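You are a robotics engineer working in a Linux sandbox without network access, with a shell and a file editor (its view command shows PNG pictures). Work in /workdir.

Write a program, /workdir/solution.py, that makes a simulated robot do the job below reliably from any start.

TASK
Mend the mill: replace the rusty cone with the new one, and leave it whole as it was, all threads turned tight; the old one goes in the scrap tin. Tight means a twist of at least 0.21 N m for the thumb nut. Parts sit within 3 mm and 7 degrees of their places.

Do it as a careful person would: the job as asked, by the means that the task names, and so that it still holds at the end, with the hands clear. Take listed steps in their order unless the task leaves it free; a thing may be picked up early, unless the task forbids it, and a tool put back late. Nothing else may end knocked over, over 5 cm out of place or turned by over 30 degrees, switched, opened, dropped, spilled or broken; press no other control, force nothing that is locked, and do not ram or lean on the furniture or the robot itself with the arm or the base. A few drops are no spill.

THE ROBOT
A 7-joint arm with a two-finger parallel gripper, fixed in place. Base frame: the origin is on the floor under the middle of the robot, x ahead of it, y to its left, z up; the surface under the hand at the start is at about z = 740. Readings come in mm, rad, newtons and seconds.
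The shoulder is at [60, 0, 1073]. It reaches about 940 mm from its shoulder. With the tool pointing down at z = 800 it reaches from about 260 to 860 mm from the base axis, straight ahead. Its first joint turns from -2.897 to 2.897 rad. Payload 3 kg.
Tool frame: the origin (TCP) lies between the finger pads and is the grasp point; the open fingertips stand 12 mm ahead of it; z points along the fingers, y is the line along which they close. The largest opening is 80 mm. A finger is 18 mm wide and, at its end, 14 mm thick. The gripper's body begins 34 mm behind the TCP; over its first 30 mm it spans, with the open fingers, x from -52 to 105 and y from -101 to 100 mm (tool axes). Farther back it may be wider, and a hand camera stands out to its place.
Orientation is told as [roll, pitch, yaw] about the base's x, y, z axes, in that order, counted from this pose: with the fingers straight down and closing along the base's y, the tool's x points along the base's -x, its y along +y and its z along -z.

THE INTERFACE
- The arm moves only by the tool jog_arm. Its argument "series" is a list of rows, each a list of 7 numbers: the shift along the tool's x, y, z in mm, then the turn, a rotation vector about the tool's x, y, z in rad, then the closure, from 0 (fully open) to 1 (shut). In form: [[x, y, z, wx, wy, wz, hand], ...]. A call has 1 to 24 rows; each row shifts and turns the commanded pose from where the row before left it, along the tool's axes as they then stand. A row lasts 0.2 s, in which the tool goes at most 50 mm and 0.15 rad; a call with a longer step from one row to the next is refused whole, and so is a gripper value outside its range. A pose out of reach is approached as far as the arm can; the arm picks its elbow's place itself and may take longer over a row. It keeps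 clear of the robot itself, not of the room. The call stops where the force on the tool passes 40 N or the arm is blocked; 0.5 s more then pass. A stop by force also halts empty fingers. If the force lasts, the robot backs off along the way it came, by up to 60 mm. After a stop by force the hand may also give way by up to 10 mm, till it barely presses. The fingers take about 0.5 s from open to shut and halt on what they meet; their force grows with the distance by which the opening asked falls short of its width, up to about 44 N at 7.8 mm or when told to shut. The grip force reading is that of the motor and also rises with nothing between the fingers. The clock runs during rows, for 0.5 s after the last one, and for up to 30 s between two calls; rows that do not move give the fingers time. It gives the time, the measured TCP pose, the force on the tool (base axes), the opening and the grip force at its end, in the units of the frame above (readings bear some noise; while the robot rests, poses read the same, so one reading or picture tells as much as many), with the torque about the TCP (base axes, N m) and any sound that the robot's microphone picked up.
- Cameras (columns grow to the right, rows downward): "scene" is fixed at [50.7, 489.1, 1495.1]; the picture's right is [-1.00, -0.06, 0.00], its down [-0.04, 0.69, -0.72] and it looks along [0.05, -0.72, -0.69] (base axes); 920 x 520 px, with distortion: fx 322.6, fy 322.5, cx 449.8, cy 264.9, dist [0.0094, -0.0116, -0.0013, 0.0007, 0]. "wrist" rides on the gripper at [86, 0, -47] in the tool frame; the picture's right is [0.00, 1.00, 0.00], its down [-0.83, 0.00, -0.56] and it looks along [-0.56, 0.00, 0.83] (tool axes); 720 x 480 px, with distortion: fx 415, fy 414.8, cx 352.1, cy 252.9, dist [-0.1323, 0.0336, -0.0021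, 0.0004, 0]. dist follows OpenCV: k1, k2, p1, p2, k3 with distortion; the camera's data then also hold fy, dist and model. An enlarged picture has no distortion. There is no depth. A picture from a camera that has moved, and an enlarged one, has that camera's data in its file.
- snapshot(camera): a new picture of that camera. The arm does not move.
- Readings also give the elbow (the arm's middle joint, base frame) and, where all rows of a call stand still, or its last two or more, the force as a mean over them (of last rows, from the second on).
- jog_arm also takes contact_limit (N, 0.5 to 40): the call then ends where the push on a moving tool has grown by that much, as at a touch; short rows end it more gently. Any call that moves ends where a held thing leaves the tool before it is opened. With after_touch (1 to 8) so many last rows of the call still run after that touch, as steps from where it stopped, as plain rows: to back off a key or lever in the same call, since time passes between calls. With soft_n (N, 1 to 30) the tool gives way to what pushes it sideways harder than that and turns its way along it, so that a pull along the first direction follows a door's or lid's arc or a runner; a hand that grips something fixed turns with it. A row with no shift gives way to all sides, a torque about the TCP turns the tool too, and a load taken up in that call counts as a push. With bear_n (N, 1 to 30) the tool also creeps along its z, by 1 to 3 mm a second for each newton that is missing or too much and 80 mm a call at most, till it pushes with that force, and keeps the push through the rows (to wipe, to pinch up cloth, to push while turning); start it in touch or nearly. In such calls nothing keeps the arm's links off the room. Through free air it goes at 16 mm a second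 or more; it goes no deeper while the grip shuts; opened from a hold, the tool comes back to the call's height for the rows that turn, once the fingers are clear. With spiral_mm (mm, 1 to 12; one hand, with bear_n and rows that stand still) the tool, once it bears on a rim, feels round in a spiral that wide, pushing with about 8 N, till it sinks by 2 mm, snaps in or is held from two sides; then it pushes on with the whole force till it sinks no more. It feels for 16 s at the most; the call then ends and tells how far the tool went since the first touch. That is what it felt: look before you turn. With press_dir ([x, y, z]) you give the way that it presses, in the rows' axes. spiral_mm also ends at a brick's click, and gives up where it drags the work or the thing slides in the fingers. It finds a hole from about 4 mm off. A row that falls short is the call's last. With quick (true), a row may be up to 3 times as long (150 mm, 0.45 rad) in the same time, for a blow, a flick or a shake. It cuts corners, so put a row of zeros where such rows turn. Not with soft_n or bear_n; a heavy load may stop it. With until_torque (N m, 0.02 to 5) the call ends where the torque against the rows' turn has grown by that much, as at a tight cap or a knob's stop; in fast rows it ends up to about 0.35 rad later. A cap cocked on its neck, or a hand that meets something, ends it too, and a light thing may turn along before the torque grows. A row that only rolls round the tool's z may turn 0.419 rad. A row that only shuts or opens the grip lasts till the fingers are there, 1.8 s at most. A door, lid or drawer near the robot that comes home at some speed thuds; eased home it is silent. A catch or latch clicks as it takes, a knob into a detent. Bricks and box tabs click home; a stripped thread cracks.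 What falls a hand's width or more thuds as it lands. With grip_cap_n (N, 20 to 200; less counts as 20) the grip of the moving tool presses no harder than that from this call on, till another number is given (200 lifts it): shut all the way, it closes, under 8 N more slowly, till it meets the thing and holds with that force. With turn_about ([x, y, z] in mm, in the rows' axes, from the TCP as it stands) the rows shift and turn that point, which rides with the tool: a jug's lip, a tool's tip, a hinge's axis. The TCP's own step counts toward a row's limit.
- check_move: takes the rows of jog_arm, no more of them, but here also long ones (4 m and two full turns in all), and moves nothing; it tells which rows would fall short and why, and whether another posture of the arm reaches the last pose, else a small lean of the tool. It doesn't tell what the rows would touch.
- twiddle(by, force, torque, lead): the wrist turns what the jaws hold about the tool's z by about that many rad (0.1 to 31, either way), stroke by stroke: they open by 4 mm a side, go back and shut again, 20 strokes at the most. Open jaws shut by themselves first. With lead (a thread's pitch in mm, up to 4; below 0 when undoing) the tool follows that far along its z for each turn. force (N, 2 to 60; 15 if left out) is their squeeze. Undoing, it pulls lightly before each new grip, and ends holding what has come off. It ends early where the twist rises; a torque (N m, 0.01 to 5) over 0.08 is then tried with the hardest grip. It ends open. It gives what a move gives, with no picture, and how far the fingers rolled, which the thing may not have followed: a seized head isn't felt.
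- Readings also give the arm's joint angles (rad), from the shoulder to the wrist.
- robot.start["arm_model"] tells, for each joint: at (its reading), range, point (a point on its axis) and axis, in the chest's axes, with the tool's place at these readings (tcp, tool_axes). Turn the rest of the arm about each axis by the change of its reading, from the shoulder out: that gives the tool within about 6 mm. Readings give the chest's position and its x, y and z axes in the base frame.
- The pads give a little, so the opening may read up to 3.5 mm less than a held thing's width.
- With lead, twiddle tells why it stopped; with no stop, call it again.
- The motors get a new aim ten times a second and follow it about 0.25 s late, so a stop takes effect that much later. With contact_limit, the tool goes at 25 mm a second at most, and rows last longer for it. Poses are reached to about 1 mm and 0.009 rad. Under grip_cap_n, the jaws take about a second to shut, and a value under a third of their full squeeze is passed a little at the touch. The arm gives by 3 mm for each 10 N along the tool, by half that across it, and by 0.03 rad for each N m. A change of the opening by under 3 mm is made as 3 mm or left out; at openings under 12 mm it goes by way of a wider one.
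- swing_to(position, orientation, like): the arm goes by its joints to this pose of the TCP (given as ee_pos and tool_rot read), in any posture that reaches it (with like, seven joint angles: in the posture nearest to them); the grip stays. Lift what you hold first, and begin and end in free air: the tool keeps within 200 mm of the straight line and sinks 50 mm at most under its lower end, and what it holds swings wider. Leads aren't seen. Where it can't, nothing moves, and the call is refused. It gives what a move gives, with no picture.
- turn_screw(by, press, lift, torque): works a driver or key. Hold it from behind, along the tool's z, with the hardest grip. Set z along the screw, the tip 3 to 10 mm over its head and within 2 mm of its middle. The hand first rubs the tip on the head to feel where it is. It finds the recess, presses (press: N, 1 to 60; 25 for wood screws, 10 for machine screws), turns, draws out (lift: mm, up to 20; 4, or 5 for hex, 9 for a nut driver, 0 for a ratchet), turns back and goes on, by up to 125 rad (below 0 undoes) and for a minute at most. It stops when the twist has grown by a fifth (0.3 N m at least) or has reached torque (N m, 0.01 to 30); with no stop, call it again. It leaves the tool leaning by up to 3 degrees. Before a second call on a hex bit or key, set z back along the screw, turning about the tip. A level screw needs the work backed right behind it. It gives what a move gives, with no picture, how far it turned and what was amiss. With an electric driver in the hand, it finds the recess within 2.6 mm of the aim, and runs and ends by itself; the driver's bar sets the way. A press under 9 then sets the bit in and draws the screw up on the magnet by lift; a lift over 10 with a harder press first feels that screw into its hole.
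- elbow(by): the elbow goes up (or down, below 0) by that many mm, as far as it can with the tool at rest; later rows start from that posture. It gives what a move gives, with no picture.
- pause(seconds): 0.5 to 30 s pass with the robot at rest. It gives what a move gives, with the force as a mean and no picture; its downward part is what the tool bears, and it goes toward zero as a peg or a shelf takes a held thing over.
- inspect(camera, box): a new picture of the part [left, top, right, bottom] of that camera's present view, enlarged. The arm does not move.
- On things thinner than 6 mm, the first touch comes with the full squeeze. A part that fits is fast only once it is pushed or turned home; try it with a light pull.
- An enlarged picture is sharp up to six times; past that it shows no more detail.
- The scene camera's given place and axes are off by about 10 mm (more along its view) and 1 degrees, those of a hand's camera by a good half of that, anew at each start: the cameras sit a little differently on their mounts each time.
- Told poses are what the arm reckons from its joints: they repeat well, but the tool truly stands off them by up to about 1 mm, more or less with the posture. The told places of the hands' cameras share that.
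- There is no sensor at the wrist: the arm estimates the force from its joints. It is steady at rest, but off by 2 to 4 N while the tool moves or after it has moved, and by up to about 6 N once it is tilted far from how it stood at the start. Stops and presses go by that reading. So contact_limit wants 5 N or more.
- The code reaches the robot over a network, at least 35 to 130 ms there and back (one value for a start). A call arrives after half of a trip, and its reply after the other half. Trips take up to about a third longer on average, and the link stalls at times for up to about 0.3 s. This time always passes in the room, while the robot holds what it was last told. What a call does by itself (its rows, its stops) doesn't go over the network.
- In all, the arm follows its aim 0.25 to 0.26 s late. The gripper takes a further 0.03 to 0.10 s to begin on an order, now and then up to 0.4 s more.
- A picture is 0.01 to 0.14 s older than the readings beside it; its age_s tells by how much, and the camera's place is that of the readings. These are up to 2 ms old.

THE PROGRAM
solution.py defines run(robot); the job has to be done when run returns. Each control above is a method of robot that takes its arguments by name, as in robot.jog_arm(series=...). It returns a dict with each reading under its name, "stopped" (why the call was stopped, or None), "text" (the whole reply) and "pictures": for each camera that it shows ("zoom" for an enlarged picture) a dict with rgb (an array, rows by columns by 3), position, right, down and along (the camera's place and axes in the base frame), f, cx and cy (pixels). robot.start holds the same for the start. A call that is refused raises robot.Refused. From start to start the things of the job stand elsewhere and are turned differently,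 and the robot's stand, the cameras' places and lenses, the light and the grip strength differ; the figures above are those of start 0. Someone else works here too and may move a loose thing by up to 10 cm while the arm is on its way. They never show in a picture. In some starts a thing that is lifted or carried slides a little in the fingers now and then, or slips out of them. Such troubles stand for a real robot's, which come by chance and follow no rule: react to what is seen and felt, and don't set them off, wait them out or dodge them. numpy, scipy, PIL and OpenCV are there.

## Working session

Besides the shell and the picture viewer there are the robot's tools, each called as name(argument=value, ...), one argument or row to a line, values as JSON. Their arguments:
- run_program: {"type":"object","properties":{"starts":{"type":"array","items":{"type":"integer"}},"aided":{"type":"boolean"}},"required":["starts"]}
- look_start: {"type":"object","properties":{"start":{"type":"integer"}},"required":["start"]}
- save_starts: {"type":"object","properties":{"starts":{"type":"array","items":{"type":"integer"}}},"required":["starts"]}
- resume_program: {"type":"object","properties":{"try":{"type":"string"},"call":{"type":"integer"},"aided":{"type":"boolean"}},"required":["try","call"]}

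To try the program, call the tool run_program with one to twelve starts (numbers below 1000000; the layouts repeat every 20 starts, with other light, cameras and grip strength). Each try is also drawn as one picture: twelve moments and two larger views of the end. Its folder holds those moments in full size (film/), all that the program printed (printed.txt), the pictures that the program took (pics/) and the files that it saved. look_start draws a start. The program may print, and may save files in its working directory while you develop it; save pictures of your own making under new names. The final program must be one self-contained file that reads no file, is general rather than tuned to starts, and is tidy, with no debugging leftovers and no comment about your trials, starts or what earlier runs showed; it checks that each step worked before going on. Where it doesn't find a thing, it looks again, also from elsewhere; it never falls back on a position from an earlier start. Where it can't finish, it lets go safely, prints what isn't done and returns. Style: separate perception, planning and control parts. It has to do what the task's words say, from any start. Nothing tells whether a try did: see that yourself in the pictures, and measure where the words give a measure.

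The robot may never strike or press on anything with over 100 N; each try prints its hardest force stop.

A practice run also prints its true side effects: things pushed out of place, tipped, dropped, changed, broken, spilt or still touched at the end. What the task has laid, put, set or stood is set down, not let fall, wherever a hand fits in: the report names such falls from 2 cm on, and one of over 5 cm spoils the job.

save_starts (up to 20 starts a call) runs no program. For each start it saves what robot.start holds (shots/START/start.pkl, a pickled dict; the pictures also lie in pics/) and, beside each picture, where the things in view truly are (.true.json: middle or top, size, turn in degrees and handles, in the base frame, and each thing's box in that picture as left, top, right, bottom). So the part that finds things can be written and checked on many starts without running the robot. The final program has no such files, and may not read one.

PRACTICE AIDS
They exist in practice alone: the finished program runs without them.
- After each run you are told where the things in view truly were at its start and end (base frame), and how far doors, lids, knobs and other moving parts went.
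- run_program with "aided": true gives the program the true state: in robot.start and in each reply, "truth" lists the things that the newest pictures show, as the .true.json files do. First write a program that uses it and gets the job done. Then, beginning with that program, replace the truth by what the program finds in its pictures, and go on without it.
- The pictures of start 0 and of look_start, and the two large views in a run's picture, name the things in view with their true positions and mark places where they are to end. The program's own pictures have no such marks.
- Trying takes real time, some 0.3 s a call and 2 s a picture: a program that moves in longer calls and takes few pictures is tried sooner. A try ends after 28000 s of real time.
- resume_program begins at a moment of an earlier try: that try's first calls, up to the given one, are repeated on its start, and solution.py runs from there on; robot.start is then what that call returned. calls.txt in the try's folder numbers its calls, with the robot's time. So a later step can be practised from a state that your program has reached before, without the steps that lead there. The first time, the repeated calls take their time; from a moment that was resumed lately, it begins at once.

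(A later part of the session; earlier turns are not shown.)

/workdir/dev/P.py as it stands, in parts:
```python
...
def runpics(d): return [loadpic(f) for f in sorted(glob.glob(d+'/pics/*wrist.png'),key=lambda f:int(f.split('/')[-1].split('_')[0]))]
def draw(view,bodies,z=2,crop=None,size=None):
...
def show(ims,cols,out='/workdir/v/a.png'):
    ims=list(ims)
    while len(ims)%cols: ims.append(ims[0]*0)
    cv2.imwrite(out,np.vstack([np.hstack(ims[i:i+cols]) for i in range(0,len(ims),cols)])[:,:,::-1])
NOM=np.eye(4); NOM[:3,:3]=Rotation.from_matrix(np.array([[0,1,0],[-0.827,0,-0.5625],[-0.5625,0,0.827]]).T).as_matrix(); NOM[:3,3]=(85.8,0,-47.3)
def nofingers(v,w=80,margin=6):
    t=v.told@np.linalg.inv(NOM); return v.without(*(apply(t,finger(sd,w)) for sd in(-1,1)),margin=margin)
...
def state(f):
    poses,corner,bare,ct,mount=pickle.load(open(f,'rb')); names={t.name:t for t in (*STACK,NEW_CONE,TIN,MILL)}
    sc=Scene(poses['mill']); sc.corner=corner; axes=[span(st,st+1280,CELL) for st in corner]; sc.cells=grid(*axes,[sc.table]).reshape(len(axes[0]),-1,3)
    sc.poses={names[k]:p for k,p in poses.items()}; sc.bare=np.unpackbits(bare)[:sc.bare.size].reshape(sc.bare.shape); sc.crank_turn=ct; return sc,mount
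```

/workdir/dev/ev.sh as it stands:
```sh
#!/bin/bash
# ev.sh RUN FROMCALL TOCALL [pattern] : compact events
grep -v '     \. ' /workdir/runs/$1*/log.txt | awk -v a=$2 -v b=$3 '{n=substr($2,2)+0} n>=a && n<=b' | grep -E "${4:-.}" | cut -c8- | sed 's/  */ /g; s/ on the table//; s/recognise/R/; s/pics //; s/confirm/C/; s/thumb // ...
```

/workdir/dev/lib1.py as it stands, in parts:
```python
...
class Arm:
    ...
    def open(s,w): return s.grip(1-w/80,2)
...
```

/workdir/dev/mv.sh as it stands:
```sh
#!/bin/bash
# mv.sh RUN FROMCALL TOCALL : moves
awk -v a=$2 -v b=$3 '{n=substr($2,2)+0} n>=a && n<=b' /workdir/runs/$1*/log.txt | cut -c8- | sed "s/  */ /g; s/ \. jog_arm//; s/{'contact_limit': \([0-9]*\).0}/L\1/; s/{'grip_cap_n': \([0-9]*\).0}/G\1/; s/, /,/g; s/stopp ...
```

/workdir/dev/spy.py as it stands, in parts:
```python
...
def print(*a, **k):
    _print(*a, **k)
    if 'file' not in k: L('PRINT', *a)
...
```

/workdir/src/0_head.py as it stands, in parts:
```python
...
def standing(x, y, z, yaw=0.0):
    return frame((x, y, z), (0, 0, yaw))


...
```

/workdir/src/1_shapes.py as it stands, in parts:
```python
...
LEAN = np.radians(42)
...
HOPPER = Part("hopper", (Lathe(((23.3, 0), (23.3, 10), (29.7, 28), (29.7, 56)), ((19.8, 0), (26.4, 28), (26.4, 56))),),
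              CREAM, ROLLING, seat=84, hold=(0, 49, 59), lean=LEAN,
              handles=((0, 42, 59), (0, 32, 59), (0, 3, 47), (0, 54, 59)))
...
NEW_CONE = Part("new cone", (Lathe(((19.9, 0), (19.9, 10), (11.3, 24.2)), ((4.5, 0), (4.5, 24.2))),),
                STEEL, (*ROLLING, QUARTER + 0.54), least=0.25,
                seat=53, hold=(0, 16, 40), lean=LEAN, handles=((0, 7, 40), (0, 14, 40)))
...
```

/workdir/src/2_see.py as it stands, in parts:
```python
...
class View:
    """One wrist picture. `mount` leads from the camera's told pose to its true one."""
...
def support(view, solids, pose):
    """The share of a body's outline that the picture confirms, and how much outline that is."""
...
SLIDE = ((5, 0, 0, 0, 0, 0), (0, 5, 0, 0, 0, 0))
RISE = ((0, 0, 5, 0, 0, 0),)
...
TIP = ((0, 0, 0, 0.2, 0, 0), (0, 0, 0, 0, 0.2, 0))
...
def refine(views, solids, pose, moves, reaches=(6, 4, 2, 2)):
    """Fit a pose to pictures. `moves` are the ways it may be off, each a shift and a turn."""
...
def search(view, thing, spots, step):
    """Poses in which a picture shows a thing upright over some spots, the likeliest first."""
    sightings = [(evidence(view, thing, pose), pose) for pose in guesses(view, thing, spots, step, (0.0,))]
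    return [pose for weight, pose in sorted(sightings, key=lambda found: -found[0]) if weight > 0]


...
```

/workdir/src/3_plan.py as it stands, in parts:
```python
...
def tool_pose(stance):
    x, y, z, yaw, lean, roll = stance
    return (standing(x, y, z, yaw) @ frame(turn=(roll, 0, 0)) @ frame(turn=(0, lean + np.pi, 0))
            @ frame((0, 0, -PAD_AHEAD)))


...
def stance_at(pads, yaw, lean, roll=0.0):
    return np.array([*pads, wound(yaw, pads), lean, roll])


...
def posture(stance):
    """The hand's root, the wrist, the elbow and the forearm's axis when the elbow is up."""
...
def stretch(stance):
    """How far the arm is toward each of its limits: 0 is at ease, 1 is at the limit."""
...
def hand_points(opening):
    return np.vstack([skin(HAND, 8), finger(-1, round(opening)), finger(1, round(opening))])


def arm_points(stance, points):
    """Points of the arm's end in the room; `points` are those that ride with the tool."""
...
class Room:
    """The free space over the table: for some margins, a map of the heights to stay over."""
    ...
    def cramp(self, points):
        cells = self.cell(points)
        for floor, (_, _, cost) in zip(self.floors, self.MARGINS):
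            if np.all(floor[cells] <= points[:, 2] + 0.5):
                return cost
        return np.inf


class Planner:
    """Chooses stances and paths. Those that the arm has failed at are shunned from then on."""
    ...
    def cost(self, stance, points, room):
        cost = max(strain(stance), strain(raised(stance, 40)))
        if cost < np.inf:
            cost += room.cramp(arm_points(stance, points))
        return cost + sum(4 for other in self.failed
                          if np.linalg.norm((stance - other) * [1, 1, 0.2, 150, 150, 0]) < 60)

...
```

```bash
cd /workdir; W=200 dev/ev.sh 038_start32 200 570 | head -90
```

```text
#203 C grinding ring True pic 28 [549.1 385.1 739.9] sup 0.90 err [-0.9 0.1 -0.1] tilt 0/0
#203 == bring rusty cone in the tin
#203 == take rusty cone in the tin False
#206 C mill True pic 29 [709.5 125. 739.9] sup 0.80 0.0 
#206 grasp rusty cone mill [709.5 125. 808.9] [120. 42. 5.7] 58
#216 == set_down in the tin
#220 C scrap tin True pic 30 [695.3 382.9 739.9] sup 0.91 11.6 err [-0.7 -0.1 -7.1] tilt 0/0
#224 lower rusty cone 1.8
#229 C rusty cone True pic 31 [694.8 382.8 743.9] sup 0.81 in the tin err [-0.2 -0.2 -0.1] tilt 0/0
#229 == bring new cone seated
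#229 == take new cone seated False
#232 C new cone True pic 32 [824.9 128.4 739.9] sup 0.58 err [-1.1 0.4 -0.1] tilt 0/0
#232 grasp new cone any [824.9 128.4 753.9] [-15. 4. 0.] 58
#239 PRINT the arm was stopped in row 21: the held thing left the tool; the commanded pose is now the measured one.
#239 == free_hand
#242 == take new cone seated True
#242 == find new cone
#245 changes new cone pic 33 ref 6 [(546, 335, 752)] true [827.0, 128.0, 752.0]
#257 R new cone False 34 4 true [827.0, 128.0, 752.0] 0 -171.0
#261 changes new cone pic 38 ref 1 [] true [827.0, 128.0, 752.0]
#264 changes new cone pic 39 ref 4 [(652, -285, 752), (635, -245, 752)] true [827.0, 128.0, 752.0]
#276 R new cone False 40 4 true [827.0, 128.0, 752.0] 0 -171.0
#289 R new cone False 44 4 true [827.0, 128.0, 752.0] 0 -171.0
#293 changes new cone pic 48 ref 5 [] true [827.0, 128.0, 752.0]
#297 changes new cone pic 49 ref 8 [(807, 379, 752)] true [827.0, 128.0, 752.0]
#315 R new cone False 50 4 true [827.0, 128.0, 752.0] 0 -171.0
#318 changes new cone pic 54 ref 7 [(892, 496, 752), (713, 76, 800)] true [827.0, 128.0, 752.0]
#330 R new cone False 55 4 true [827.0, 128.0, 752.0] 0 -171.0
#347 R new cone False 59 4 true [827.0, 128.0, 752.0] 0 -171.0
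#350 changes new cone pic 63 ref 9 [(700, 341, 752)] true [827.0, 128.0, 752.0]
#365 R new cone True 64 4 true [827.0, 128.0, 752.0] 0 -171.0 sup [29. 18. 31. 33.] in the tin err [-157.1 219.6 4.7] tilt 0/116
#365 == drag_out new cone
#365 PRINT the hand has no room to take the new cone.
#365 == free_hand
#367 == take new cone seated True
#367 == find new cone
#380 R new cone True 68 4 true [827.0, 128.0, 752.0] 0 -171.0 sup [38. 13. 38. 1.] in the tin err [-161.9 228.6 11.8] tilt 0/90
#380 == drag_out new cone
#380 PRINT the hand has no room to take the new cone.
#380 == free_hand
#382 == take new cone seated True
#382 == find new cone
#395 R new cone True 72 4 true [827.0, 128.0, 752.0] 0 -171.0 sup [32. 28. 16. 15.] in the tin err [-153. 217.4 8. ] tilt 0/121
#395 == drag_out new cone
#395 PRINT the hand has no room to take the new cone.
#395 == free_hand
#397 == take new cone seated True
#397 == find new cone
#410 R new cone True 76 4 true [827.0, 128.0, 752.0] 0 -171.0 sup [31. 27. 21. 5.] in the tin err [-153.6 218.4 8. ] tilt 0/121
#410 == drag_out new cone
#410 PRINT the hand has no room to take the new cone.
#410 == free_hand
#412 == take new cone seated True
#412 == find new cone
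#425 R new cone True 80 4 true [827.0, 128.0, 752.0] 0 -171.0 sup [24. 23. -2. 29.] err [-134.3 194.8 7.8] tilt 0/90
#425 grasp new cone any [692.7 322.7 769.7] [182.4 0. 0. ] 42.2
#431 PRINT the fingers missed the new cone.
#431 == free_hand
#434 == take new cone seated True
#434 == find new cone
#447 R new cone True 84 4 true [827.0, 128.0, 752.0] 0 -171.0 sup [16. 24. 44. 29.] in the tin err [-131. 227.8 -0.5] tilt 0/161
#447 == drag_out new cone
#447 PRINT the hand has no room to take the new cone.
#447 == free_hand
#449 == take new cone seated True
#449 == find new cone
#464 R new cone True 88 4 true [827.0, 128.0, 752.0] 0 -171.0 sup [33. 12. 27. 25.] in the tin err [-154.7 221. 8. ] tilt 0/121
#464 == drag_out new cone
#464 PRINT the hand has no room to take the new cone.
#464 == free_hand
#466 == take new cone seated True
#466 == find new cone
#479 R new cone True 92 4 true [827.0, 128.0, 752.0] 0 -171.0 sup [18. 17. 31. 44.] in the tin err [-126.1 230.2 3.9] tilt 0/0
#479 grasp new cone any [700.9 358.2 757.9] [105. -4. 0.] 49
#485 PRINT the fingers missed the new cone.
#485 == free_hand
#488 == take new cone seated True
#488 == find new cone
#502 R new cone True 96 4 true [827.0, 128.0, 752.0] 0 -171.0 sup [30. 10. 26. 26.] in the tin err [-154.8 222.1 8. ] tilt 0/121
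#502 == drag_out new cone
#502 PRINT the hand has no room to take the new cone.
#502 == free_hand
#504 == take new cone seated True
#504 == find new cone
#517 R new cone True 100 4 true [827.0, 128.0, 752.0] 0 -171.0 sup [38. 12. 42. 1.] in the tin err [-161.7 230.2 11.8] tilt 0/90
#517 == drag_out new cone
#517 PRINT the hand has no room to take the new cone.
#517 == free_hand
#519 == take new cone seated True
#519 == find new cone
```

```bash
cd /workdir; W=200 dev/ev.sh 038_start22 0 800 'PRINT|grasp|find|check_move|unwind|R |recognise|changes' | head -90
```

```text
#27 R crank True 4 6 true [660.0, 294.0, 915.0] 0 -90.0 sup [0. 63. 67. 57. 58. 62.] on the shaft err [-0.2 -0. -0.6] tilt 0/0
#30 grasp nut mill [659.8 325.1 921. ] [164.8 0. 0. ] 48
#57 grasp crank mill [659.8 324.7 908.5] [88.3 0. 0. ] 42
#77 grasp lid mill [659.5 325.4 894.5] [75. 0. 0.] 42
#97 grasp hopper mill [658.7 325.2 872.5] [120. 42. 0.] 77
#117 grasp feed worm mill [659.5 325.1 859.5] [119.9 42. 0. ] 38
#127 PRINT the arm was stopped in row 3: the held thing left the tool; the commanded pose is now the measured one.
#130 == find feed worm
#133 changes feed worm pic 19 ref 9 [] true [660.0, 326.0, 845.0]
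#136 changes feed worm pic 20 ref 8 [(523, 97, 749)] true [660.0, 326.0, 845.0]
#149 R feed worm False 21 4 true [660.0, 326.0, 845.0] 0 80.0
#152 changes feed worm pic 25 ref 7 [(492, 97, 749)] true [660.0, 326.0, 845.0]
#165 R feed worm False 26 4 true [660.0, 326.0, 845.0] 0 80.0
#169 changes feed worm pic 30 ref 4 [] true [660.0, 326.0, 845.0]
#172 changes feed worm pic 31 ref 6 [] true [660.0, 326.0, 845.0]
#175 changes feed worm pic 32 ref 5 [] true [660.0, 326.0, 845.0]
#179 changes feed worm pic 33 ref 1 [] true [660.0, 326.0, 845.0]
#182 changes feed worm pic 34 ref 3 [] true [660.0, 326.0, 845.0]
#185 changes feed worm pic 35 ref 2 [] true [660.0, 326.0, 845.0]
#197 R feed worm False 36 4 true [660.0, 326.0, 845.0] 0 80.0
#213 R feed worm True 40 4 true [660.0, 326.0, 845.0] 0 80.0 sup [51. 38. 44. 42.] seated err [-0.5 -0.9 -0.1] tilt 0/0
#213 grasp feed worm mill [659.5 325.1 860.4] [149.9 42. 0. ] 38
#234 grasp housing mill [659.8 324.9 840.5] [149.8 42. 0. ] 56
#255 grasp grinding ring mill [659.7 325.3 825. ] [135. 42. 0.] 72
#276 grasp rusty cone mill [659.3 325.1 808.5] [119.9 42. 5.7] 58
#305 grasp new cone mill [592.5 115.2 755.5] [-60. 42. 0.] 58
#311 PRINT the fingers missed the new cone.
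#314 == find new cone
#326 R new cone False 53 4 true [641.0, 40.0, 752.0] 0 108.0
#329 changes new cone pic 57 ref 1 [(633, 43, 751)] true [641.0, 40.0, 752.0]
#341 R new cone True 58 4 true [641.0, 40.0, 752.0] 0 108.0 sup [48. 60. 61. 57.] err [0.1 0.1 -0.5] tilt 0/0
#341 grasp new cone mill [641.1 40.1 755.5] [180. 42. 0.] 58
#342 PRINT the arm has no way there.
#344 == find new cone
#357 R new cone True 62 4 true [641.0, 40.0, 752.0] 0 108.0 sup [48. 60. 64. 58.] err [-0. 0.2 -0.5] tilt 0/0
#357 grasp new cone mill [641. 40.2 755.5] [150. 42. 0.] 58
#363 PRINT the arm was stopped in row 2: the arm was blocked (forearm on something outside); the commanded pose is now the measured one.
#365 == find new cone
#379 R new cone True 66 4 true [641.0, 40.0, 752.0] 0 108.0 sup [47. 58. 64. 57.] err [0.3 0.1 -0.5] tilt 0/0
#379 grasp new cone mill [641.3 40.1 755.5] [180. 42. 0.] 58
#380 PRINT the arm has no way there.
#382 == find new cone
#395 R new cone True 70 4 true [641.0, 40.0, 752.0] 0 108.0 sup [47. 60. 63. 58.] err [-0.1 0.3 -0.5] tilt 0/0
#395 grasp new cone mill [640.9 40.3 755.5] [150. 42. 0.] 58
#401 PRINT the arm was stopped in row 3: the arm was blocked (forearm on something outside); the commanded pose is now the measured one.
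#403 == find new cone
#417 R new cone True 74 4 true [641.0, 40.0, 752.0] 0 108.0 sup [49. 59. 63. 57.] err [0.2 0. -0.5] tilt 0/0
#417 grasp new cone mill [641.2 40. 755.5] [180. 42. 0.] 58
#418 PRINT the arm has no way there.
#420 == find new cone
#433 R new cone True 78 4 true [641.0, 40.0, 752.0] 0 108.0 sup [47. 60. 63. 55.] err [-0.2 0.3 -0.5] tilt 0/0
#433 grasp new cone mill [640.8 40.3 755.5] [150. 42. 0.] 58
#439 PRINT the arm was stopped in row 2: the arm was blocked (forearm on something outside); the commanded pose is now the measured one.
#441 == find new cone
#455 R new cone True 82 4 true [641.0, 40.0, 752.0] 0 108.0 sup [47. 59. 63. 58.] err [-0.1 0.3 -0.5] tilt 0/0
#455 grasp new cone mill [640.9 40.3 755.5] [180. 42. 0.] 58
#456 PRINT the arm has no way there.
#458 == find new cone
#471 R new cone True 86 4 true [641.0, 40.0, 752.0] 0 108.0 sup [46. 57. 62. 59.] err [0.2 0. -0.5] tilt 0/0
#471 grasp new cone mill [641.2 40. 755.5] [150. 42. 0.] 58
#476 PRINT the arm was stopped in row 6: the arm was blocked; the commanded pose is now the measured one.
#478 == find new cone
#492 R new cone True 90 4 true [641.0, 40.0, 752.0] 0 108.0 sup [47. 61. 63. 57.] err [-0. 0.4 -0.5] tilt 0/0
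#492 grasp new cone mill [641. 40.4 755.5] [180. 42. 0.] 58
#493 PRINT the arm has no way there.
#495 == find new cone
#508 R new cone True 94 4 true [641.0, 40.0, 752.0] 0 108.0 sup [45. 60. 65. 58.] err [0.2 0.3 -0.5] tilt 0/0
#508 grasp new cone mill [641.2 40.3 755.5] [150. 42. 0.] 58
#514 PRINT the arm was stopped in row 3: the arm was blocked (forearm on something outside); the commanded pose is now the measured one.
#516 == find new cone
#530 R new cone True 98 4 true [641.0, 40.0, 752.0] 0 108.0 sup [48. 58. 63. 57.] err [0.2 0.2 -0.5] tilt 0/0
#530 grasp new cone mill [641.2 40.2 755.5] [180. 42. 0.] 58
#531 PRINT the arm has no way there.
#533 == find new cone
#546 R new cone True 102 4 true [641.0, 40.0, 752.0] 0 108.0 sup [47. 59. 65. 57.] err [0. 0.3 -0.5] tilt 0/0
#546 grasp new cone mill [641. 40.3 755.5] [150. 42. 0.] 58
#574 grasp grinding ring mill [480.2 25.2 772. ] [119.8 42. 0. ] 72
#600 grasp housing mill [340.1 284.8 792.5] [149.3 42. 0. ] 56
#625 grasp feed worm mill [399.7 384. 782.5] [149.9 42. 0. ] 38
#649 grasp hopper mill [457.8 166.9 788.5] [135.1 42. 0. ] 77
#674 grasp lid mill [699.2 46.5 760.5] [134.6 0. 0. ] 42
#698 grasp crank mill [468.1 335.2 750.5] [73.9 0. 0. ] 42
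#722 grasp nut mill [519.5 425.3 751. ] [111. 0. 0.] 48
#781 == find crank
#793 R crank True 132 4 true [660.0, 294.0, 915.0] 0 -91.0 sup [63. 61. 68. 55.] seated err [-0.7 -0.5 -0.8] tilt 0/1
#793 PRINT The mill is mended and the rusty cone is in the scrap tin.
```

```bash
cd /workdir; W=230 dev/mv.sh 038_start22 341 364;  W=230 dev/mv.sh 038_start22 471 477; W=230 dev/mv.sh 038_start22 546 556; ls runs/038_start22/film; W=200 dev/mv.sh 038_start24 262 272; W=200 dev/mv.sh 038_start39 222 230
```

```text
#341 recognise new cone True pics 58 4 spot [633.5 43.3 751.6] true [641.0,40.0,752.0] 0 108.0 sup [48. 60. 61. 57.] on the table err [ 0.1 0.1 -0.5] tilt 0/0 yaw 108.0/0
#341 grasp new cone mill [641.1 40.1 755.5] [180. 42. 0.] 58
#342 2 G200 [653.2,32.9,896.7] [-0.004,0.002,2.674] F [-1.2,-0.3,0.8] w 57.6 g 0.1 q3 0.1 elb 1338
#342 PRINT Mishap: the arm has no way there.
#342 == free_hand
#343 . pause 0 {'seconds': 1.5} [653.2,32.9,896.7] [-0.004,0.002,2.674] F [-1.0,-0.4,0.5] w 57.6 g 0.1 q3 0.1 elb 1338
#344 6 L14 [653.0,32.7,921.6] [-0.004,0.002,2.674] F [-2.1,-0.9,-1.3] w 57.6 g 0.1 q3 0.1 elb 1346
#344 == take new cone seated True
#344 == find new cone
#346 24 [665.9,-19.2,884.5] [-0.004,0.566,-0.349] F [-1.4,-3.0,0.4] w 57.6 g 0.0 q3 -0.3 elb 1247
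#347 8 [668.0,-36.3,873.3] [-0.002,0.733,-1.23] F [-2.5,0.0,1.7] w 57.6 g 0.0 q3 -0.4 elb 1262
#350 9 [622.9,53.7,896.2] [0.002,0.0,-0.628] F [-1.6,-0.2,0.8] w 57.6 g 0.1 q3 -0.5 elb 1347
#353 15 [630.9,21.2,896.2] [0.0,0.005,1.077] F [-1.1,0.0,0.5] w 57.6 g 0.0 q3 -0.2 elb 1347
#356 14 [660.3,30.3,896.0] [0.002,0.002,2.674] F [-0.7,-0.9,0.1] w 57.6 g 0.1 q3 0.0 elb 1334
#357 recognise new cone True pics 62 4 spot [641.1 40.1 751.6] true [641.0,40.0,752.0] 0 108.0 sup [48. 60. 64. 58.] on the table err [-0. 0.2 -0.5] tilt 0/0 yaw 108.0/0
#357 grasp new cone mill [641. 40.2 755.5] [150. 42. 0.] 58
#358 2 G200 [660.3,30.4,896.0] [0.002,0.002,2.672] F [-0.7,-0.8,0.1] w 57.6 g 0.0 q3 0.0 elb 1334
#360 7 [639.6,42.0,787.4] [0.0,0.733,2.621] F [0.8,-0.6,0.7] w 57.6 g 0.0 q3 -1.0 elb 1206
#361 . elbow 0 {'by': 89.93119127253453} [639.7,41.3,787.3] [0.002,0.733,2.623] F [-0.2,0.7,0.2] w 57.6 g 0.1 q3 -0.5 elb 1232
#362 6 L9 [641.3,43.2,767.0] [-0.007,0.737,2.618] F [-0.3,-1.5,-0.2] w 57.6 g 0.1 q3 -0.5 elb 1216
#363 2 L9 [640.9,42.9,767.0] [-0.01,0.735,2.613] F [0.1,0.3,0.5] w 57.6 g 0.1 row 2: the arm was blocked (forearm on something outside); the commanded pose is now the measured one q3 -0.5 elb 1216
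#363 PRINT Mishap: the arm was row 2: the arm was blocked (forearm on something outside); the commanded pose is now the measured one.
#363 == free_hand
#364 . pause 0 {'seconds': 1.5} [640.9,42.9,767.1] [-0.01,0.735,2.613] F [0.1,0.3,0.4] w 57.6 g 0.1 q3 -0.5 elb 1217
#471 recognise new cone True pics 86 4 spot [640.9 40.3 751.6] true [641.0,40.0,752.0] 0 108.0 sup [46. 57. 62. 59.] on the table err [ 0.2 0. -0.5] tilt 0/0 yaw 108.0/0
#471 grasp new cone mill [641.2 40. 755.5] [150. 42. 0.] 58
#472 2 G200 [660.7,30.9,896.1] [0.004,-0.002,2.67] F [-1.5,-0.9,0.5] w 57.6 g 0.0 q3 0.0 elb 1334
#474 7 [639.2,41.7,787.7] [0.002,0.731,2.618] F [0.7,0.5,0.6] w 57.6 g 0.0 q3 -1.0 elb 1207
#475 . elbow 0 {'by': 89.07201350613809} [639.7,41.7,787.6] [0.002,0.731,2.618] F [1.1,0.2,0.3] w 57.6 g 0.1 q3 -0.5 elb 1230
#476 6 L9 [640.0,42.1,768.9] [0.004,0.731,2.618] F [0.1,-1.4,-0.1] w 57.6 g 0.1 row 6: the arm was blocked; the commanded pose is now the measured one q3 -0.5 elb 1217
#476 PRINT Mishap: the arm was row 6: the arm was blocked; the commanded pose is now the measured one.
#476 == free_hand
#477 . pause 0 {'seconds': 1.5} [640.0,42.1,769.0] [0.002,0.731,2.618] F [0.1,-1.5,-0.1] w 57.6 g 0.0 q3 -0.5 elb 1217
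#546 recognise new cone True pics 102 4 spot [641.2 40.2 751.6] true [641.0,40.0,752.0] 0 108.0 sup [47. 59. 65. 57.] on the table err [ 0. 0.3 -0.5] tilt 0/0 yaw 108.0/0
#546 grasp new cone mill [641. 40.3 755.5] [150. 42. 0.] 58
#547 2 G200 [660.7,31.5,896.8] [-0.005,-0.004,2.669] F [-0.4,-1.1,0.6] w 57.6 g 0.2 q3 0.1 elb 1334
#549 7 [639.5,42.7,788.3] [-0.002,0.73,2.62] F [-0.6,-0.9,-0.3] w 57.6 g 0.1 q3 -1.0 elb 1208
#550 . elbow 0 {'by': 88.63691561922656} [639.4,41.7,788.1] [0.0,0.73,2.62] F [-0.2,-1.3,0.3] w 57.6 g 0.2 q3 -0.1 elb 1240
#551 6 L9 [638.9,42.3,764.5] [0.0,0.728,2.62] F [0.8,0.0,1.0] w 57.6 g 0.0 q3 -0.2 elb 1222
#552 4 L9 [639.5,41.5,758.0] [0.0,0.737,2.618] F [-0.2,-0.4,1.5] w 57.6 g 0.1 q3 -0.3 elb 1214
#553 2 G30 [639.5,41.6,757.9] [-0.002,0.737,2.618] F [-0.1,-0.3,1.5] w 38.7 g 26.0 q3 -0.3 elb 1214
#554 6 L14 [639.1,41.3,782.4] [0.0,0.737,2.62] F [0.7,0.0,-3.3] w 38.7 g 26.8 q3 -0.4 elb 1231
#554 == seat
#556 14 [569.8,349.5,1001.4] [-0.009,0.741,2.869] F [0.8,-1.1,-1.4] w 38.7 g 26.3 q3 -1.4 elb 1216
00_0s.png
01_36s.png
02_203s.png
03_311s.png
04_389s.png
05_483s.png
06_597s.png
07_738s.png
08_911s.png
09_1133s.png
10_1395s.png
11_1756s.png
#262 confirm mill True pic 33 [660. 125.4 739.5] sup 0.80 0.4 
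#264 6 [658.9,125.3,953.8] [0.0,0.719,2.365] F [-2.3,-1.3,0.2] w 39.5 g 31.1 q3 0.0 elb 1356
#265 3 L9 [659.5,126.5,949.6] [0.0,0.728,2.365] F [-0.1,-1.1,-0.7] w 39.5 g 31.0 q3 0.0 elb 1355
#266 14 L6 [659.6,126.6,934.5] [0.0,0.728,2.365] F [-0.7,-0.1,-1.1] w 39.5 g 31.1 q3 0.0 elb 1350
#267 23 L8 [659.6,126.3,827.6] [0.0,0.728,2.365] F [-2.7,0.8,-1.7] w 39.5 g 30.9 q3 -0.0 elb 1303
#268 2 L14 [659.4,126.8,828.8] [0.115,0.726,2.438] F [-1.8,-1.3,-3.2] w 39.3 g 30.7 q3 -0.0 elb 1300
#269 3 L8 [659.5,126.8,828.3] [0.12,0.728,2.442] F [-0.8,-1.8,0.7] w 39.3 g 30.5 row 2: TOUCH
#269 lower new cone 17.2
#270 2 G200 [659.6,126.8,828.3] [0.131,0.728,2.45] F [-1.6,-1.6,2.7] w 53.3 g 0.1 q3 -0.0 elb 1299
#271 17 L14 [660.8,127.2,904.7] [0.131,0.728,2.449] F [-0.4,-1.8,1.3] w 53.3 g 0.0 q3 0.0 elb 1334
#223 7 [662.9,74.1,954.7] [0.0,0.73,-0.531] F [1.3,-2.7,-1.3] w 39.3 g 30.1 q3 0.2 elb 1256
#224 2 L9 [662.5,73.0,952.0] [0.0,0.726,-0.531] F [2.2,-2.3,-1.3] w 39.3 g 30.1 q3 0.2 elb 1256
#225 14 L6 [662.4,73.3,936.1] [0.0,0.728,-0.53] F [2.8,-2.5,-2.6] w 39.3 g 30.1 q3 0.2 elb 1251
#226 23 L8 [662.7,73.6,829.6] [0.0,0.728,-0.53] F [0.8,-1.6,-1.5] w 39.3 g 30.0 q3 0.2 elb 1206
#227 2 L14 [662.2,72.6,830.4] [0.117,0.717,-0.454] F [-1.8,-2.0,0.0] w 39.6 g 30.1 q3 0.2 elb 1215
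#228 3 L8 [662.2,72.6,830.1] [0.131,0.719,-0.445] F [1.7,-1.8,-1.2] w 39.3 g 30.5 row 2: TOUCH
#228 lower new cone 17.2
#229 2 G200 [663.1,73.2,829.9] [0.133,0.719,-0.443] F [1.9,-1.7,-0.6] w 53.4 g 0.0 q3 0.2 elb 1215
#230 16 L14 [662.7,73.3,903.0] [0.131,0.719,-0.445] F [2.5,-1.2,-1.0] w 53.4 g 0.1 q3 0.2 elb 1248
```

```bash
cd /workdir; python3 - <<'E'
import re,glob,numpy as np,collections
D=collections.defaultdict(list)
for f in sorted(glob.glob('runs/0[23]*/log.txt')):
    for l in open(f):
        m=re.search(r'recognise (.*?) True pics.*sup \[(.*?)\] (.*?)err \[(.*?)\] tilt (\S+)/(\S+)',l)
        if m and 'OLD' not in l:
            s=np.median([float(x) for x in m[2].split()]); e=np.linalg.norm([float(x) for x in m[4].split()])
            D[m[1],e>15].append(int(s))
for k in sorted(D): print(k,len(D[k]),sorted(D[k])[:22],'..',sorted(D[k])[-3:])
E
```

```text
('crank', np.False_) 101 [31, 53, 54, 54, 54, 55, 55, 55, 55, 55, 56, 57, 57, 57, 57, 58, 58, 58, 58, 58, 58, 59] .. [73, 73, 74]
('crank', np.True_) 1 [33] .. [33]
('feed worm', np.False_) 15 [36, 37, 40, 40, 42, 42, 43, 43, 43, 44, 45, 45, 47, 78, 84] .. [47, 78, 84]
('grinding ring', np.False_) 17 [72, 73, 84, 84, 85, 86, 86, 86, 86, 87, 87, 87, 88, 88, 92, 94, 94] .. [92, 94, 94]
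('hopper', np.False_) 5 [71, 73, 74, 74, 75] .. [74, 74, 75]
('housing', np.False_) 2 [77, 87] .. [77, 87]
('lid', np.False_) 17 [43, 44, 44, 44, 44, 44, 44, 67, 67, 69, 70, 70, 71, 72, 72, 73, 74] .. [72, 73, 74]
('new cone', np.False_) 50 [47, 47, 47, 48, 48, 49, 49, 50, 53, 55, 56, 57, 57, 57, 57, 57, 58, 58, 58, 58, 58, 58] .. [63, 64, 65]
('new cone', np.True_) 13 [21, 22, 23, 23, 24, 24, 25, 25, 25, 26, 26, 26, 30] .. [26, 26, 30]
('thumb nut', np.False_) 33 [46, 51, 53, 53, 58, 59, 60, 60, 61, 61, 63, 64, 64, 64, 65, 65, 65, 67, 68, 70, 72, 74] .. [79, 79, 81]
```

```bash
cd /workdir; ls runs/038_start22/ | grep -E 'state|calls'| tr '\n' ' '; python3 - <<'E'
exec(open('dev/P.py').read())
sc,m=state('runs/038_start22/state300.pkl') if os.path.exists('runs/038_start22/state300.pkl') else state(sorted(glob.glob('runs/038_start22/state*.pkl'),key=lambda f:abs(int(f.split('state')[-1][:-4])-300))[0])
for t,p in sc.poses.items(): print(t.name,p[:3,3])
sc.poses[NEW_CONE][:2,3]=(641,40)
pl=Planner(sc)
for yaw in range(-120,200,15):
    st=stance_at((641,40,755.5),np.radians(yaw),LEAN); r,w,e,a=posture(st)
    print(yaw,'cost %.1f'%pl.cost(st,hand_points(58),Room(sc,[NEW_CONE])),stretch(st),'root',r.round(),'wrist',w.round(),'elbow',e.round(), 'cramp',Room(sc,[NEW_CONE]).cramp(arm_points(st,hand_points(58))))
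E
sed -n 360,365p runs/038_start22/calls.txt | cut -c1-300
```

```text
calls.txt state114.pkl state231.pkl state252.pkl state27.pkl state273.pkl state299.pkl state54.pkl state571.pkl state597.pkl state622.pkl state646.pkl state670.pkl state695.pkl state719.pkl state74.pkl state94.pkl mill [659.26 325.08 739.52]
scrap tin [664.16 483.68 739.52]
new cone [590.42 114.43 739.52]
thumb nut [519.43 424.82 739.52]
crank [468.09 335.4  739.52]
lid [699.5   46.63 739.52]
hopper [457.3  167.18 739.52]
feed worm [399.71 384.25 739.52]
housing [339.85 285.16 739.52]
grinding ring [479.87  25.54 739.52]
rusty cone [663.77 484.49 743.52]
-120 cost inf [0.   0.   0.13 0.   0.66 0.  ] root [571. -82. 912.] wrist [553. -10. 960.] elbow [ 318.   -5. 1274.] cramp inf
-105 cost inf [0. 0. 0. 0. 0. 0.] root [605. -96. 912.] wrist [566. -32. 958.] elbow [ 323.  -16. 1266.] cramp inf
-90 cost inf [0. 0. 0. 0. 0. 0.] root [ 641. -101.  912.] wrist [587. -49. 958.] elbow [ 330.  -25. 1254.] cramp inf
-75 cost inf [0. 0. 0. 0. 0. 0.] root [677. -96. 912.] wrist [614. -57. 960.] elbow [ 340.  -29. 1239.] cramp inf
-60 cost inf [0. 0. 0. 0. 0. 0.] root [711. -82. 912.] wrist [644. -56. 962.] elbow [ 350.  -28. 1221.] cramp inf
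-45 cost inf [0. 0. 0. 0. 0. 0.] root [740. -59. 912.] wrist [672. -45. 964.] elbow [ 359.  -22. 1202.] cramp inf
-30 cost inf [0.17 0.   0.   0.   0.   0.  ] root [763. -30. 912.] wrist [695. -24. 967.] elbow [ 367.  -12. 1183.] cramp inf
-15 cost inf [0.35 0.   0.   0.   0.   0.  ] root [777.   4. 912.] wrist [710.   4. 969.] elbow [ 372.    2. 1169.] cramp inf
0 cost inf [0.43 0.   0.   0.   0.   0.  ] root [782.  40. 912.] wrist [716.  36. 970.] elbow [ 374.   17. 1162.] cramp inf
15 cost inf [0.4 0.  0.  0.  0.  0. ] root [777.  76. 912.] wrist [711.  69. 970.] elbow [ 372.   33. 1164.] cramp inf
30 cost inf [0.28 0.   0.   0.   0.   0.  ] root [763. 110. 912.] wrist [697.  99. 968.] elbow [ 367.   47. 1175.] cramp inf
45 cost inf [0.06 0.   0.   0.   0.   0.  ] root [740. 139. 912.] wrist [674. 121. 966.] elbow [ 358.   59. 1192.] cramp inf
60 cost inf [0. 0. 0. 0. 0. 0.] root [711. 162. 912.] wrist [646. 133. 963.] elbow [ 349.   66. 1211.] cramp inf
75 cost inf [0. 0. 0. 0. 0. 0.] root [677. 176. 912.] wrist [616. 136. 961.] elbow [ 338.   68. 1230.] cramp inf
90 cost inf [0. 0. 0. 0. 0. 0.] root [641. 181. 912.] wrist [589. 128. 959.] elbow [ 329.   65. 1247.] cramp inf
105 cost inf [0. 0. 0. 0. 0. 0.] root [605. 176. 912.] wrist [566. 112. 958.] elbow [ 321.   58. 1260.] cramp inf
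120 cost inf [0.   0.   0.01 0.   0.   0.  ] root [571. 162. 912.] wrist [551.  90. 959.] elbow [ 316.   47. 1270.] cramp inf
135 cost inf [0.   0.   0.24 0.   0.   0.  ] root [542. 139. 912.] wrist [546.  66. 961.] elbow [ 314.   35. 1276.] cramp inf
150 cost 3.5 [0.   0.   0.47 0.   0.   0.  ] root [519. 110. 912.] wrist [548.  45. 963.] elbow [ 314.   24. 1278.] cramp 3
165 cost inf [0.   0.   0.67 0.   0.   0.  ] root [505.  76. 912.] wrist [556.  31. 967.] elbow [ 315.   16. 1276.] cramp inf
180 cost 2.9 [0.   0.   0.8  0.   0.   0.29] root [500.  40. 912.] wrist [566.  31. 970.] elbow [ 317.   16. 1274.] cramp 1
195 cost 3.5 [0.   0.   0.76 0.   0.   0.72] root [505.   4. 912.] wrist [561.  41. 969.] elbow [ 316.   21. 1275.] cramp 1
360 805.2 s jog_arm
361 807.3 s elbow
362 809.2 s jog_arm
363 810.3 s jog_arm
364 812.4 s pause
365 814.3 s jog_arm
```

View /workdir/runs/038_start22/film.png

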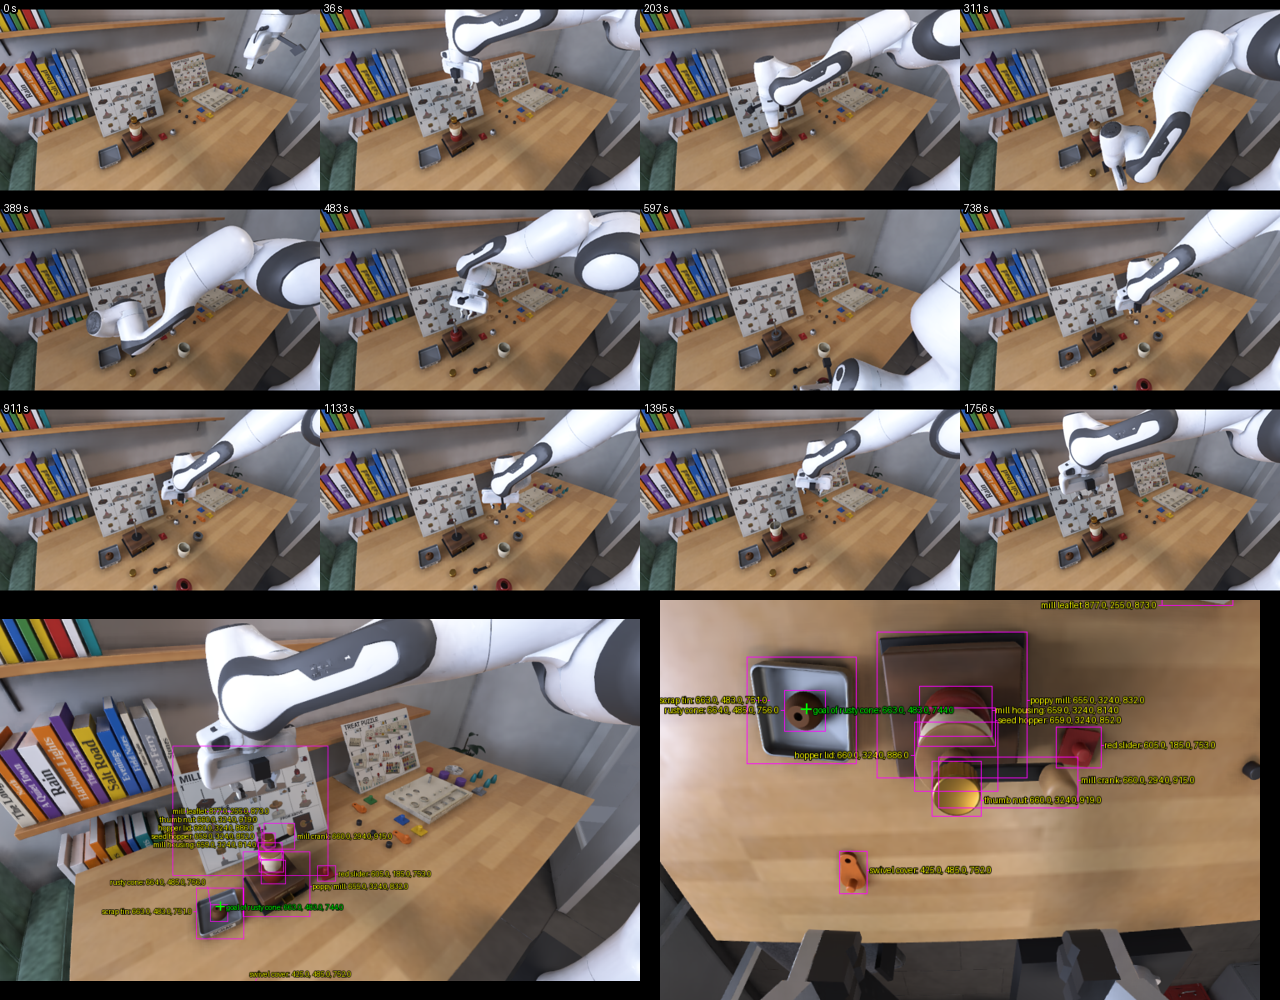

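```bash
cd /workdir; for x in "034_start24 380 384" "034_start37 349 353" "032_start30 522 526" "032_start22 428 432" "038_start24 420 424" "031_start1 370 375" "034_start26 380 385"; do echo "-- $x"; W=150 dev/mv.sh $x | grep -v confirm; done
```

```text
-- 034_start24 380 384
#380 14 L6 [660.6,125.9,939.5] [0.009,-0.004,-1.304] F [-0.9,-0.6,1.5] w 22.9 g 30.2 q3 -0.2 elb 1342
#381 8 L8 [660.6,125.8,932.1] [0.009,-0.004,-1.304] F [0.5,-1.3,-0.2] w 22.9 g 30.8 row 4: TOUCH
#381 lower lid 34.6
#381 == work_in [660.5 125.5 894.5 -1.3 -0. 0. ]
#382 3 {'bear_n': 8,,'spiral_mm': 5} [660.4,126.2,896.7] [0.002,0.0,-1.3] F [-1.7,0.0,-0.3] w 22.9 g 29.9 row 3: it sank and bears again,or is held fr
#383 2 G200 [660.4,126.2,896.7] [0.002,0.0,-1.3] F [-1.2,0.5,0.0] w 36.8 g 0.1 q3 -0.2 elb 1328
#384 11 L14 [660.5,126.6,947.1] [0.002,0.0,-1.3] F [-4.2,-2.2,0.4] w 36.8 g 0.0 q3 -0.2 elb 1344
-- 034_start37 349 353
#349 14 L6 [661.2,175.6,941.1] [-0.002,0.0,-1.051] F [1.0,0.0,1.5] w 23.2 g 33.2 q3 -0.0 elb 1336
#350 8 L8 [661.8,175.2,933.7] [-0.002,0.0,-1.051] F [1.2,-0.8,-0.4] w 23.2 g 33.3 row 4: TOUCH
#350 lower lid 35.0
#350 == work_in [661.8 175.4 895.7 -1.1 -0. -0. ]
#351 3 {'bear_n': 8,,'spiral_mm': 5} [661.7,175.2,899.2] [0.007,0.002,-1.059] F [-1.1,-2.8,1.7] w 23.2 g 32.5 row 3: it sank and bears again,or is hel
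#352 2 G200 [661.7,175.2,899.0] [0.005,0.0,-1.059] F [0.8,-1.4,0.8] w 37.0 g 0.1 q3 -0.0 elb 1323
#353 11 L14 [662.3,175.5,946.5] [0.005,0.0,-1.059] F [0.6,-2.2,-0.6] w 37.0 g 0.0 q3 -0.0 elb 1338
-- 032_start30 522 526
#522 14 L6 [660.1,127.0,939.7] [-0.007,-0.002,1.834] F [-0.3,-1.3,0.8] w 22.8 g 26.8 q3 0.2 elb 1342
#523 8 L8 [659.9,127.1,932.4] [-0.007,-0.002,1.834] F [0.6,0.5,1.2] w 22.8 g 26.8 row 3: TOUCH
#523 lower lid 35.1
#523 == work_in [659.7 127.3 894.3 1.8 -0. -0. ]
#524 3 {'bear_n': 8,,'spiral_mm': 5} [660.3,126.6,897.2] [-0.004,-0.007,1.836] F [-0.2,-0.8,0.7] w 22.8 g 26.4 row 3: it sank and bears again,or is he
#525 2 G200 [660.4,126.5,897.2] [-0.004,-0.007,1.836] F [-0.1,-0.7,0.9] w 36.8 g 0.0 q3 0.2 elb 1328
#526 11 L14 [660.6,126.1,946.2] [-0.004,-0.007,1.836] F [1.0,-1.1,0.3] w 36.8 g 0.0 q3 0.2 elb 1344
-- 032_start22 428 432
#428 14 L6 [660.4,324.9,929.9] [0.009,0.002,-1.365] F [0.2,-1.1,1.6] w 23.4 g 25.9 q3 -0.3 elb 1296
#429 3 L8 [660.4,325.1,922.7] [0.009,0.002,-1.365] F [-1.1,-1.1,0.4] w 23.4 g 26.3 row 3: TOUCH
#429 lower crank 11.3
#429 == work_in [659.9 324.8 908.4 -1.4 -0. 0. ]
#430 3 {'bear_n': 8,,'spiral_mm': 5} [657.7,326.0,910.7] [0.014,0.005,-1.367] F [11.3,7.2,7.1] w 23.0 g 24.6 q3 -0.3 elb 1292
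#431 2 G200 [658.9,326.2,910.1] [0.014,0.005,-1.367] F [-0.6,-0.4,0.1] w 36.8 g 0.0 q3 -0.3 elb 1291
#432 9 L14 [654.7,322.5,940.2] [0.007,0.0,-1.367] F [-1.0,-1.4,-0.2] w 36.8 g 0.1 q3 -0.3 elb 1304
-- 038_start24 420 424
#420 14 L6 [660.4,125.8,930.2] [0.004,0.009,-1.363] F [-0.6,0.5,0.9] w 22.9 g 29.6 q3 -0.1 elb 1339
#421 3 L8 [660.3,125.4,922.7] [0.002,0.009,-1.365] F [-1.3,-0.7,0.3] w 22.9 g 29.8 row 3: TOUCH
#421 lower crank 11.4
#421 == work_in [659.8 125.4 908.3 -1.4 0. 0. ]
#422 3 {'bear_n': 8,,'spiral_mm': 5} [659.0,125.4,911.3] [0.012,0.011,-1.36] F [0.6,0.1,2.1] w 22.9 g 29.9 row 3: it sank and bears again,or is held f
#423 2 G200 [659.0,125.4,911.3] [0.01,0.011,-1.36] F [0.0,0.0,1.9] w 36.8 g 0.0 q3 -0.1 elb 1335
#424 9 L14 [658.9,124.9,946.3] [0.01,0.011,-1.36] F [-0.2,-0.4,1.4] w 36.8 g 0.1 q3 -0.1 elb 1345
-- 031_start1 370 375
#370 14 L6 [659.7,222.3,967.6] [0.0,0.733,-1.048] F [-0.6,-1.7,1.8] w 58.0 g 28.7 q3 -0.1 elb 1302
#371 18 L8 [660.2,221.6,891.5] [0.002,0.731,-1.054] F [-0.3,-0.8,2.5] w 58.0 g 28.9 row 18: TOUCH
#371 lower hopper 15.5
#371 == work_in [659.2 223.3 873.8 -1.1 0.7 0. ]
#372 3 {'bear_n': 8,,'spiral_mm': 5} [663.5,217.0,876.6] [0.009,0.738,-1.053] F [-1.2,7.8,9.4] w 58.0 g 29.2 q3 -0.0 elb 1267
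#373 2 G200 [663.5,217.1,876.7] [0.01,0.74,-1.053] F [-1.3,0.9,1.8] w 72.0 g 0.0 q3 -0.0 elb 1268
#374 8 L14 [663.4,213.1,904.6] [-0.012,0.735,-1.069] F [-1.3,0.3,1.9] w 72.0 g 0.1 q3 -0.1 elb 1279
#375 3 L14 [663.8,216.8,907.9] [0.009,0.733,-1.054] F [0.4,-0.7,0.5] w 72.0 g 0.1 q3 -0.0 elb 1281
#370 grasp feed worm mill [548.6 -54.6 783.4] [-59.7 42. 0. ] 38
#371 2 G200 [586.4,-120.4,860.1] [0.004,0.733,-1.037] F [1.4,0.3,0.0] w 38.4 g 0.1 q3 -0.6 elb 1267
#373 4 [550.9,-58.0,821.8] [0.004,0.733,-1.037] F [1.2,-0.7,-0.1] w 38.4 g 0.0 q3 -0.6 elb 1283
#374 7 L9 [550.8,-57.2,791.7] [0.002,0.733,-1.037] F [-0.3,-0.1,0.3] w 38.4 g 0.0 q3 -0.6 elb 1266
#375 4 L9 [550.0,-56.9,786.1] [0.002,0.733,-1.037] F [0.5,0.0,0.4] w 38.4 g 0.1 q3 -0.6 elb 1263
#370 5 L9 [503.1,-146.6,801.4] [0.003,0.738,0.266] F [0.0,-1.5,3.9] w 55.8 g 0.1 q3 -0.3 elb 1287
#371 4 L9 [503.1,-147.0,795.1] [-0.002,0.73,0.262] F [0.1,-1.5,4.0] w 55.8 g 0.0 q3 -0.3 elb 1285
#372 2 G30 [502.4,-146.7,794.9] [-0.003,0.731,0.26] F [0.1,-1.3,4.0] w 36.9 g 24.9 q3 -0.3 elb 1285
#373 6 L14 [502.6,-147.2,820.3] [-0.003,0.731,0.262] F [0.0,-0.7,3.1] w 36.9 g 24.3 q3 -0.3 elb 1298
#373 == seat
#375 7 [501.5,-147.1,990.5] [-0.002,0.731,0.262] F [-0.1,-1.9,1.4] w 36.9 g 24.6 q3 -0.3 elb 1358
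#370 2 G200 [683.6,39.3,870.2] [0.0,-0.003,2.093] F [0.9,-0.3,-0.5] w 42.3 g 0.0 q3 0.2 elb 1311
#372 4 [680.1,46.0,788.7] [0.002,-0.003,2.093] F [0.5,-0.8,-0.1] w 42.3 g 0.1 q3 0.1 elb 1273
#373 5 L9 [680.3,45.2,770.8] [0.0,-0.003,2.093] F [0.9,1.8,-1.0] w 42.3 g 0.0 q3 0.1 elb 1263
#374 4 L9 [680.0,46.3,763.7] [0.0,0.004,2.084] F [1.1,0.5,-0.8] w 42.3 g 0.0 q3 0.1 elb 1259
#375 2 G30 [680.0,46.0,763.2] [0.0,0.004,2.084] F [1.2,0.3,-0.9] w 23.4 g 26.6 q3 0.1 elb 1259
#370 10 [526.7,353.3,869.6] [-0.002,0.002,2.622] F [-1.2,1.3,-0.4] w 72.2 g 0.1 q3 0.3 elb 1329
#371 grasp lid mill [520.4 356.2 760.3] [150.3 0. 0. ] 42
#372 2 G200 [526.8,353.0,869.8] [-0.003,0.002,2.622] F [-1.1,1.3,-0.3] w 42.2 g 0.0 q3 0.3 elb 1329
#374 4 [520.0,356.9,787.8] [-0.002,0.002,2.622] F [-0.7,-0.2,0.5] w 42.2 g 0.1 q3 0.3 elb 1290
#375 5 L9 [520.5,356.8,770.2] [-0.003,0.002,2.622] F [-0.9,1.3,-0.4] w 42.2 g 0.1 q3 0.3 elb 1280
-- 034_start26 380 385
#380 14 L6 [659.6,327.8,962.2] [0.007,0.738,2.108] F [-2.3,-2.2,1.9] w 19.5 g 26.9 q3 -0.1 elb 1287
#381 19 L8 [659.7,327.9,954.8] [0.0,0.738,2.105] F [-0.4,1.2,1.0] w 19.5 g 26.8 row 3: TOUCH
#381 lower feed worm 92.2
#381 == work_in [660.9 326.3 860.4 2.1 0.7 0. ]
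#382 3 {'bear_n': 8,,'spiral_mm': 5} [659.0,327.8,874.7] [0.0,0.738,2.103] F [-3.8,-4.8,0.8] w 19.5 g 26.9 q3 -0.1 elb 1253
#383 12 L6 [659.1,327.6,862.6] [0.0,0.738,2.103] F [-4.1,-4.8,3.6] w 19.5 g 27.1 q3 -0.1 elb 1247
#384 2 G200 [658.9,327.7,862.6] [0.0,0.738,2.105] F [-0.4,-2.0,-0.9] w 33.5 g 0.2 q3 -0.1 elb 1247
#385 19 L14 [659.2,329.7,950.0] [0.0,0.738,2.105] F [0.1,0.1,-2.5] w 33.5 g 0.0 q3 -0.1 elb 1283
```

```bash
cd /workdir; python3 - <<'E'
exec(open('dev/P.py').read())
d='runs/038_start36'; pics=runpics(d); off=1 if sorted(glob.glob(d+'/pics/*wrist.png'))[0].split('/')[-1].startswith('000') else 0
sc,m=state(d+'/state353.pkl')
v=View(pics[49-1+off],m); t=v.told@np.linalg.inv(NOM); v=nofingers(v,57)
st=np.array([479.5,166.1,789.8,np.radians(-60.1),LEAN,0]); grip=np.linalg.inv(tool_pose(st))@sc.poses[HOPPER]
grip=np.linalg.inv(tool_pose(st))@standing(479.5,166.1,740.8)
p=t@grip
q=refine([v],HOPPER.solids,p,SLIDE+RISE+TIP,(24,20,16,12,10,8,6,4,2))
print(p[:3,3],q[:3,3],q[:3,2], support(v,HOPPER.solids,p),support(v,HOPPER.solids,q))
show([draw(v,[(HOPPER.solids,p)],1),draw(v,[(HOPPER.solids,q)],1)],2)
E
```

```text
[683.78 231.35 982.41] [677.59 230.38 971.36] [0.12 0.01 0.99] (np.float64(0.12424202392344157), np.int64(343)) (np.float64(0.5586235056481658), np.int64(415))
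```

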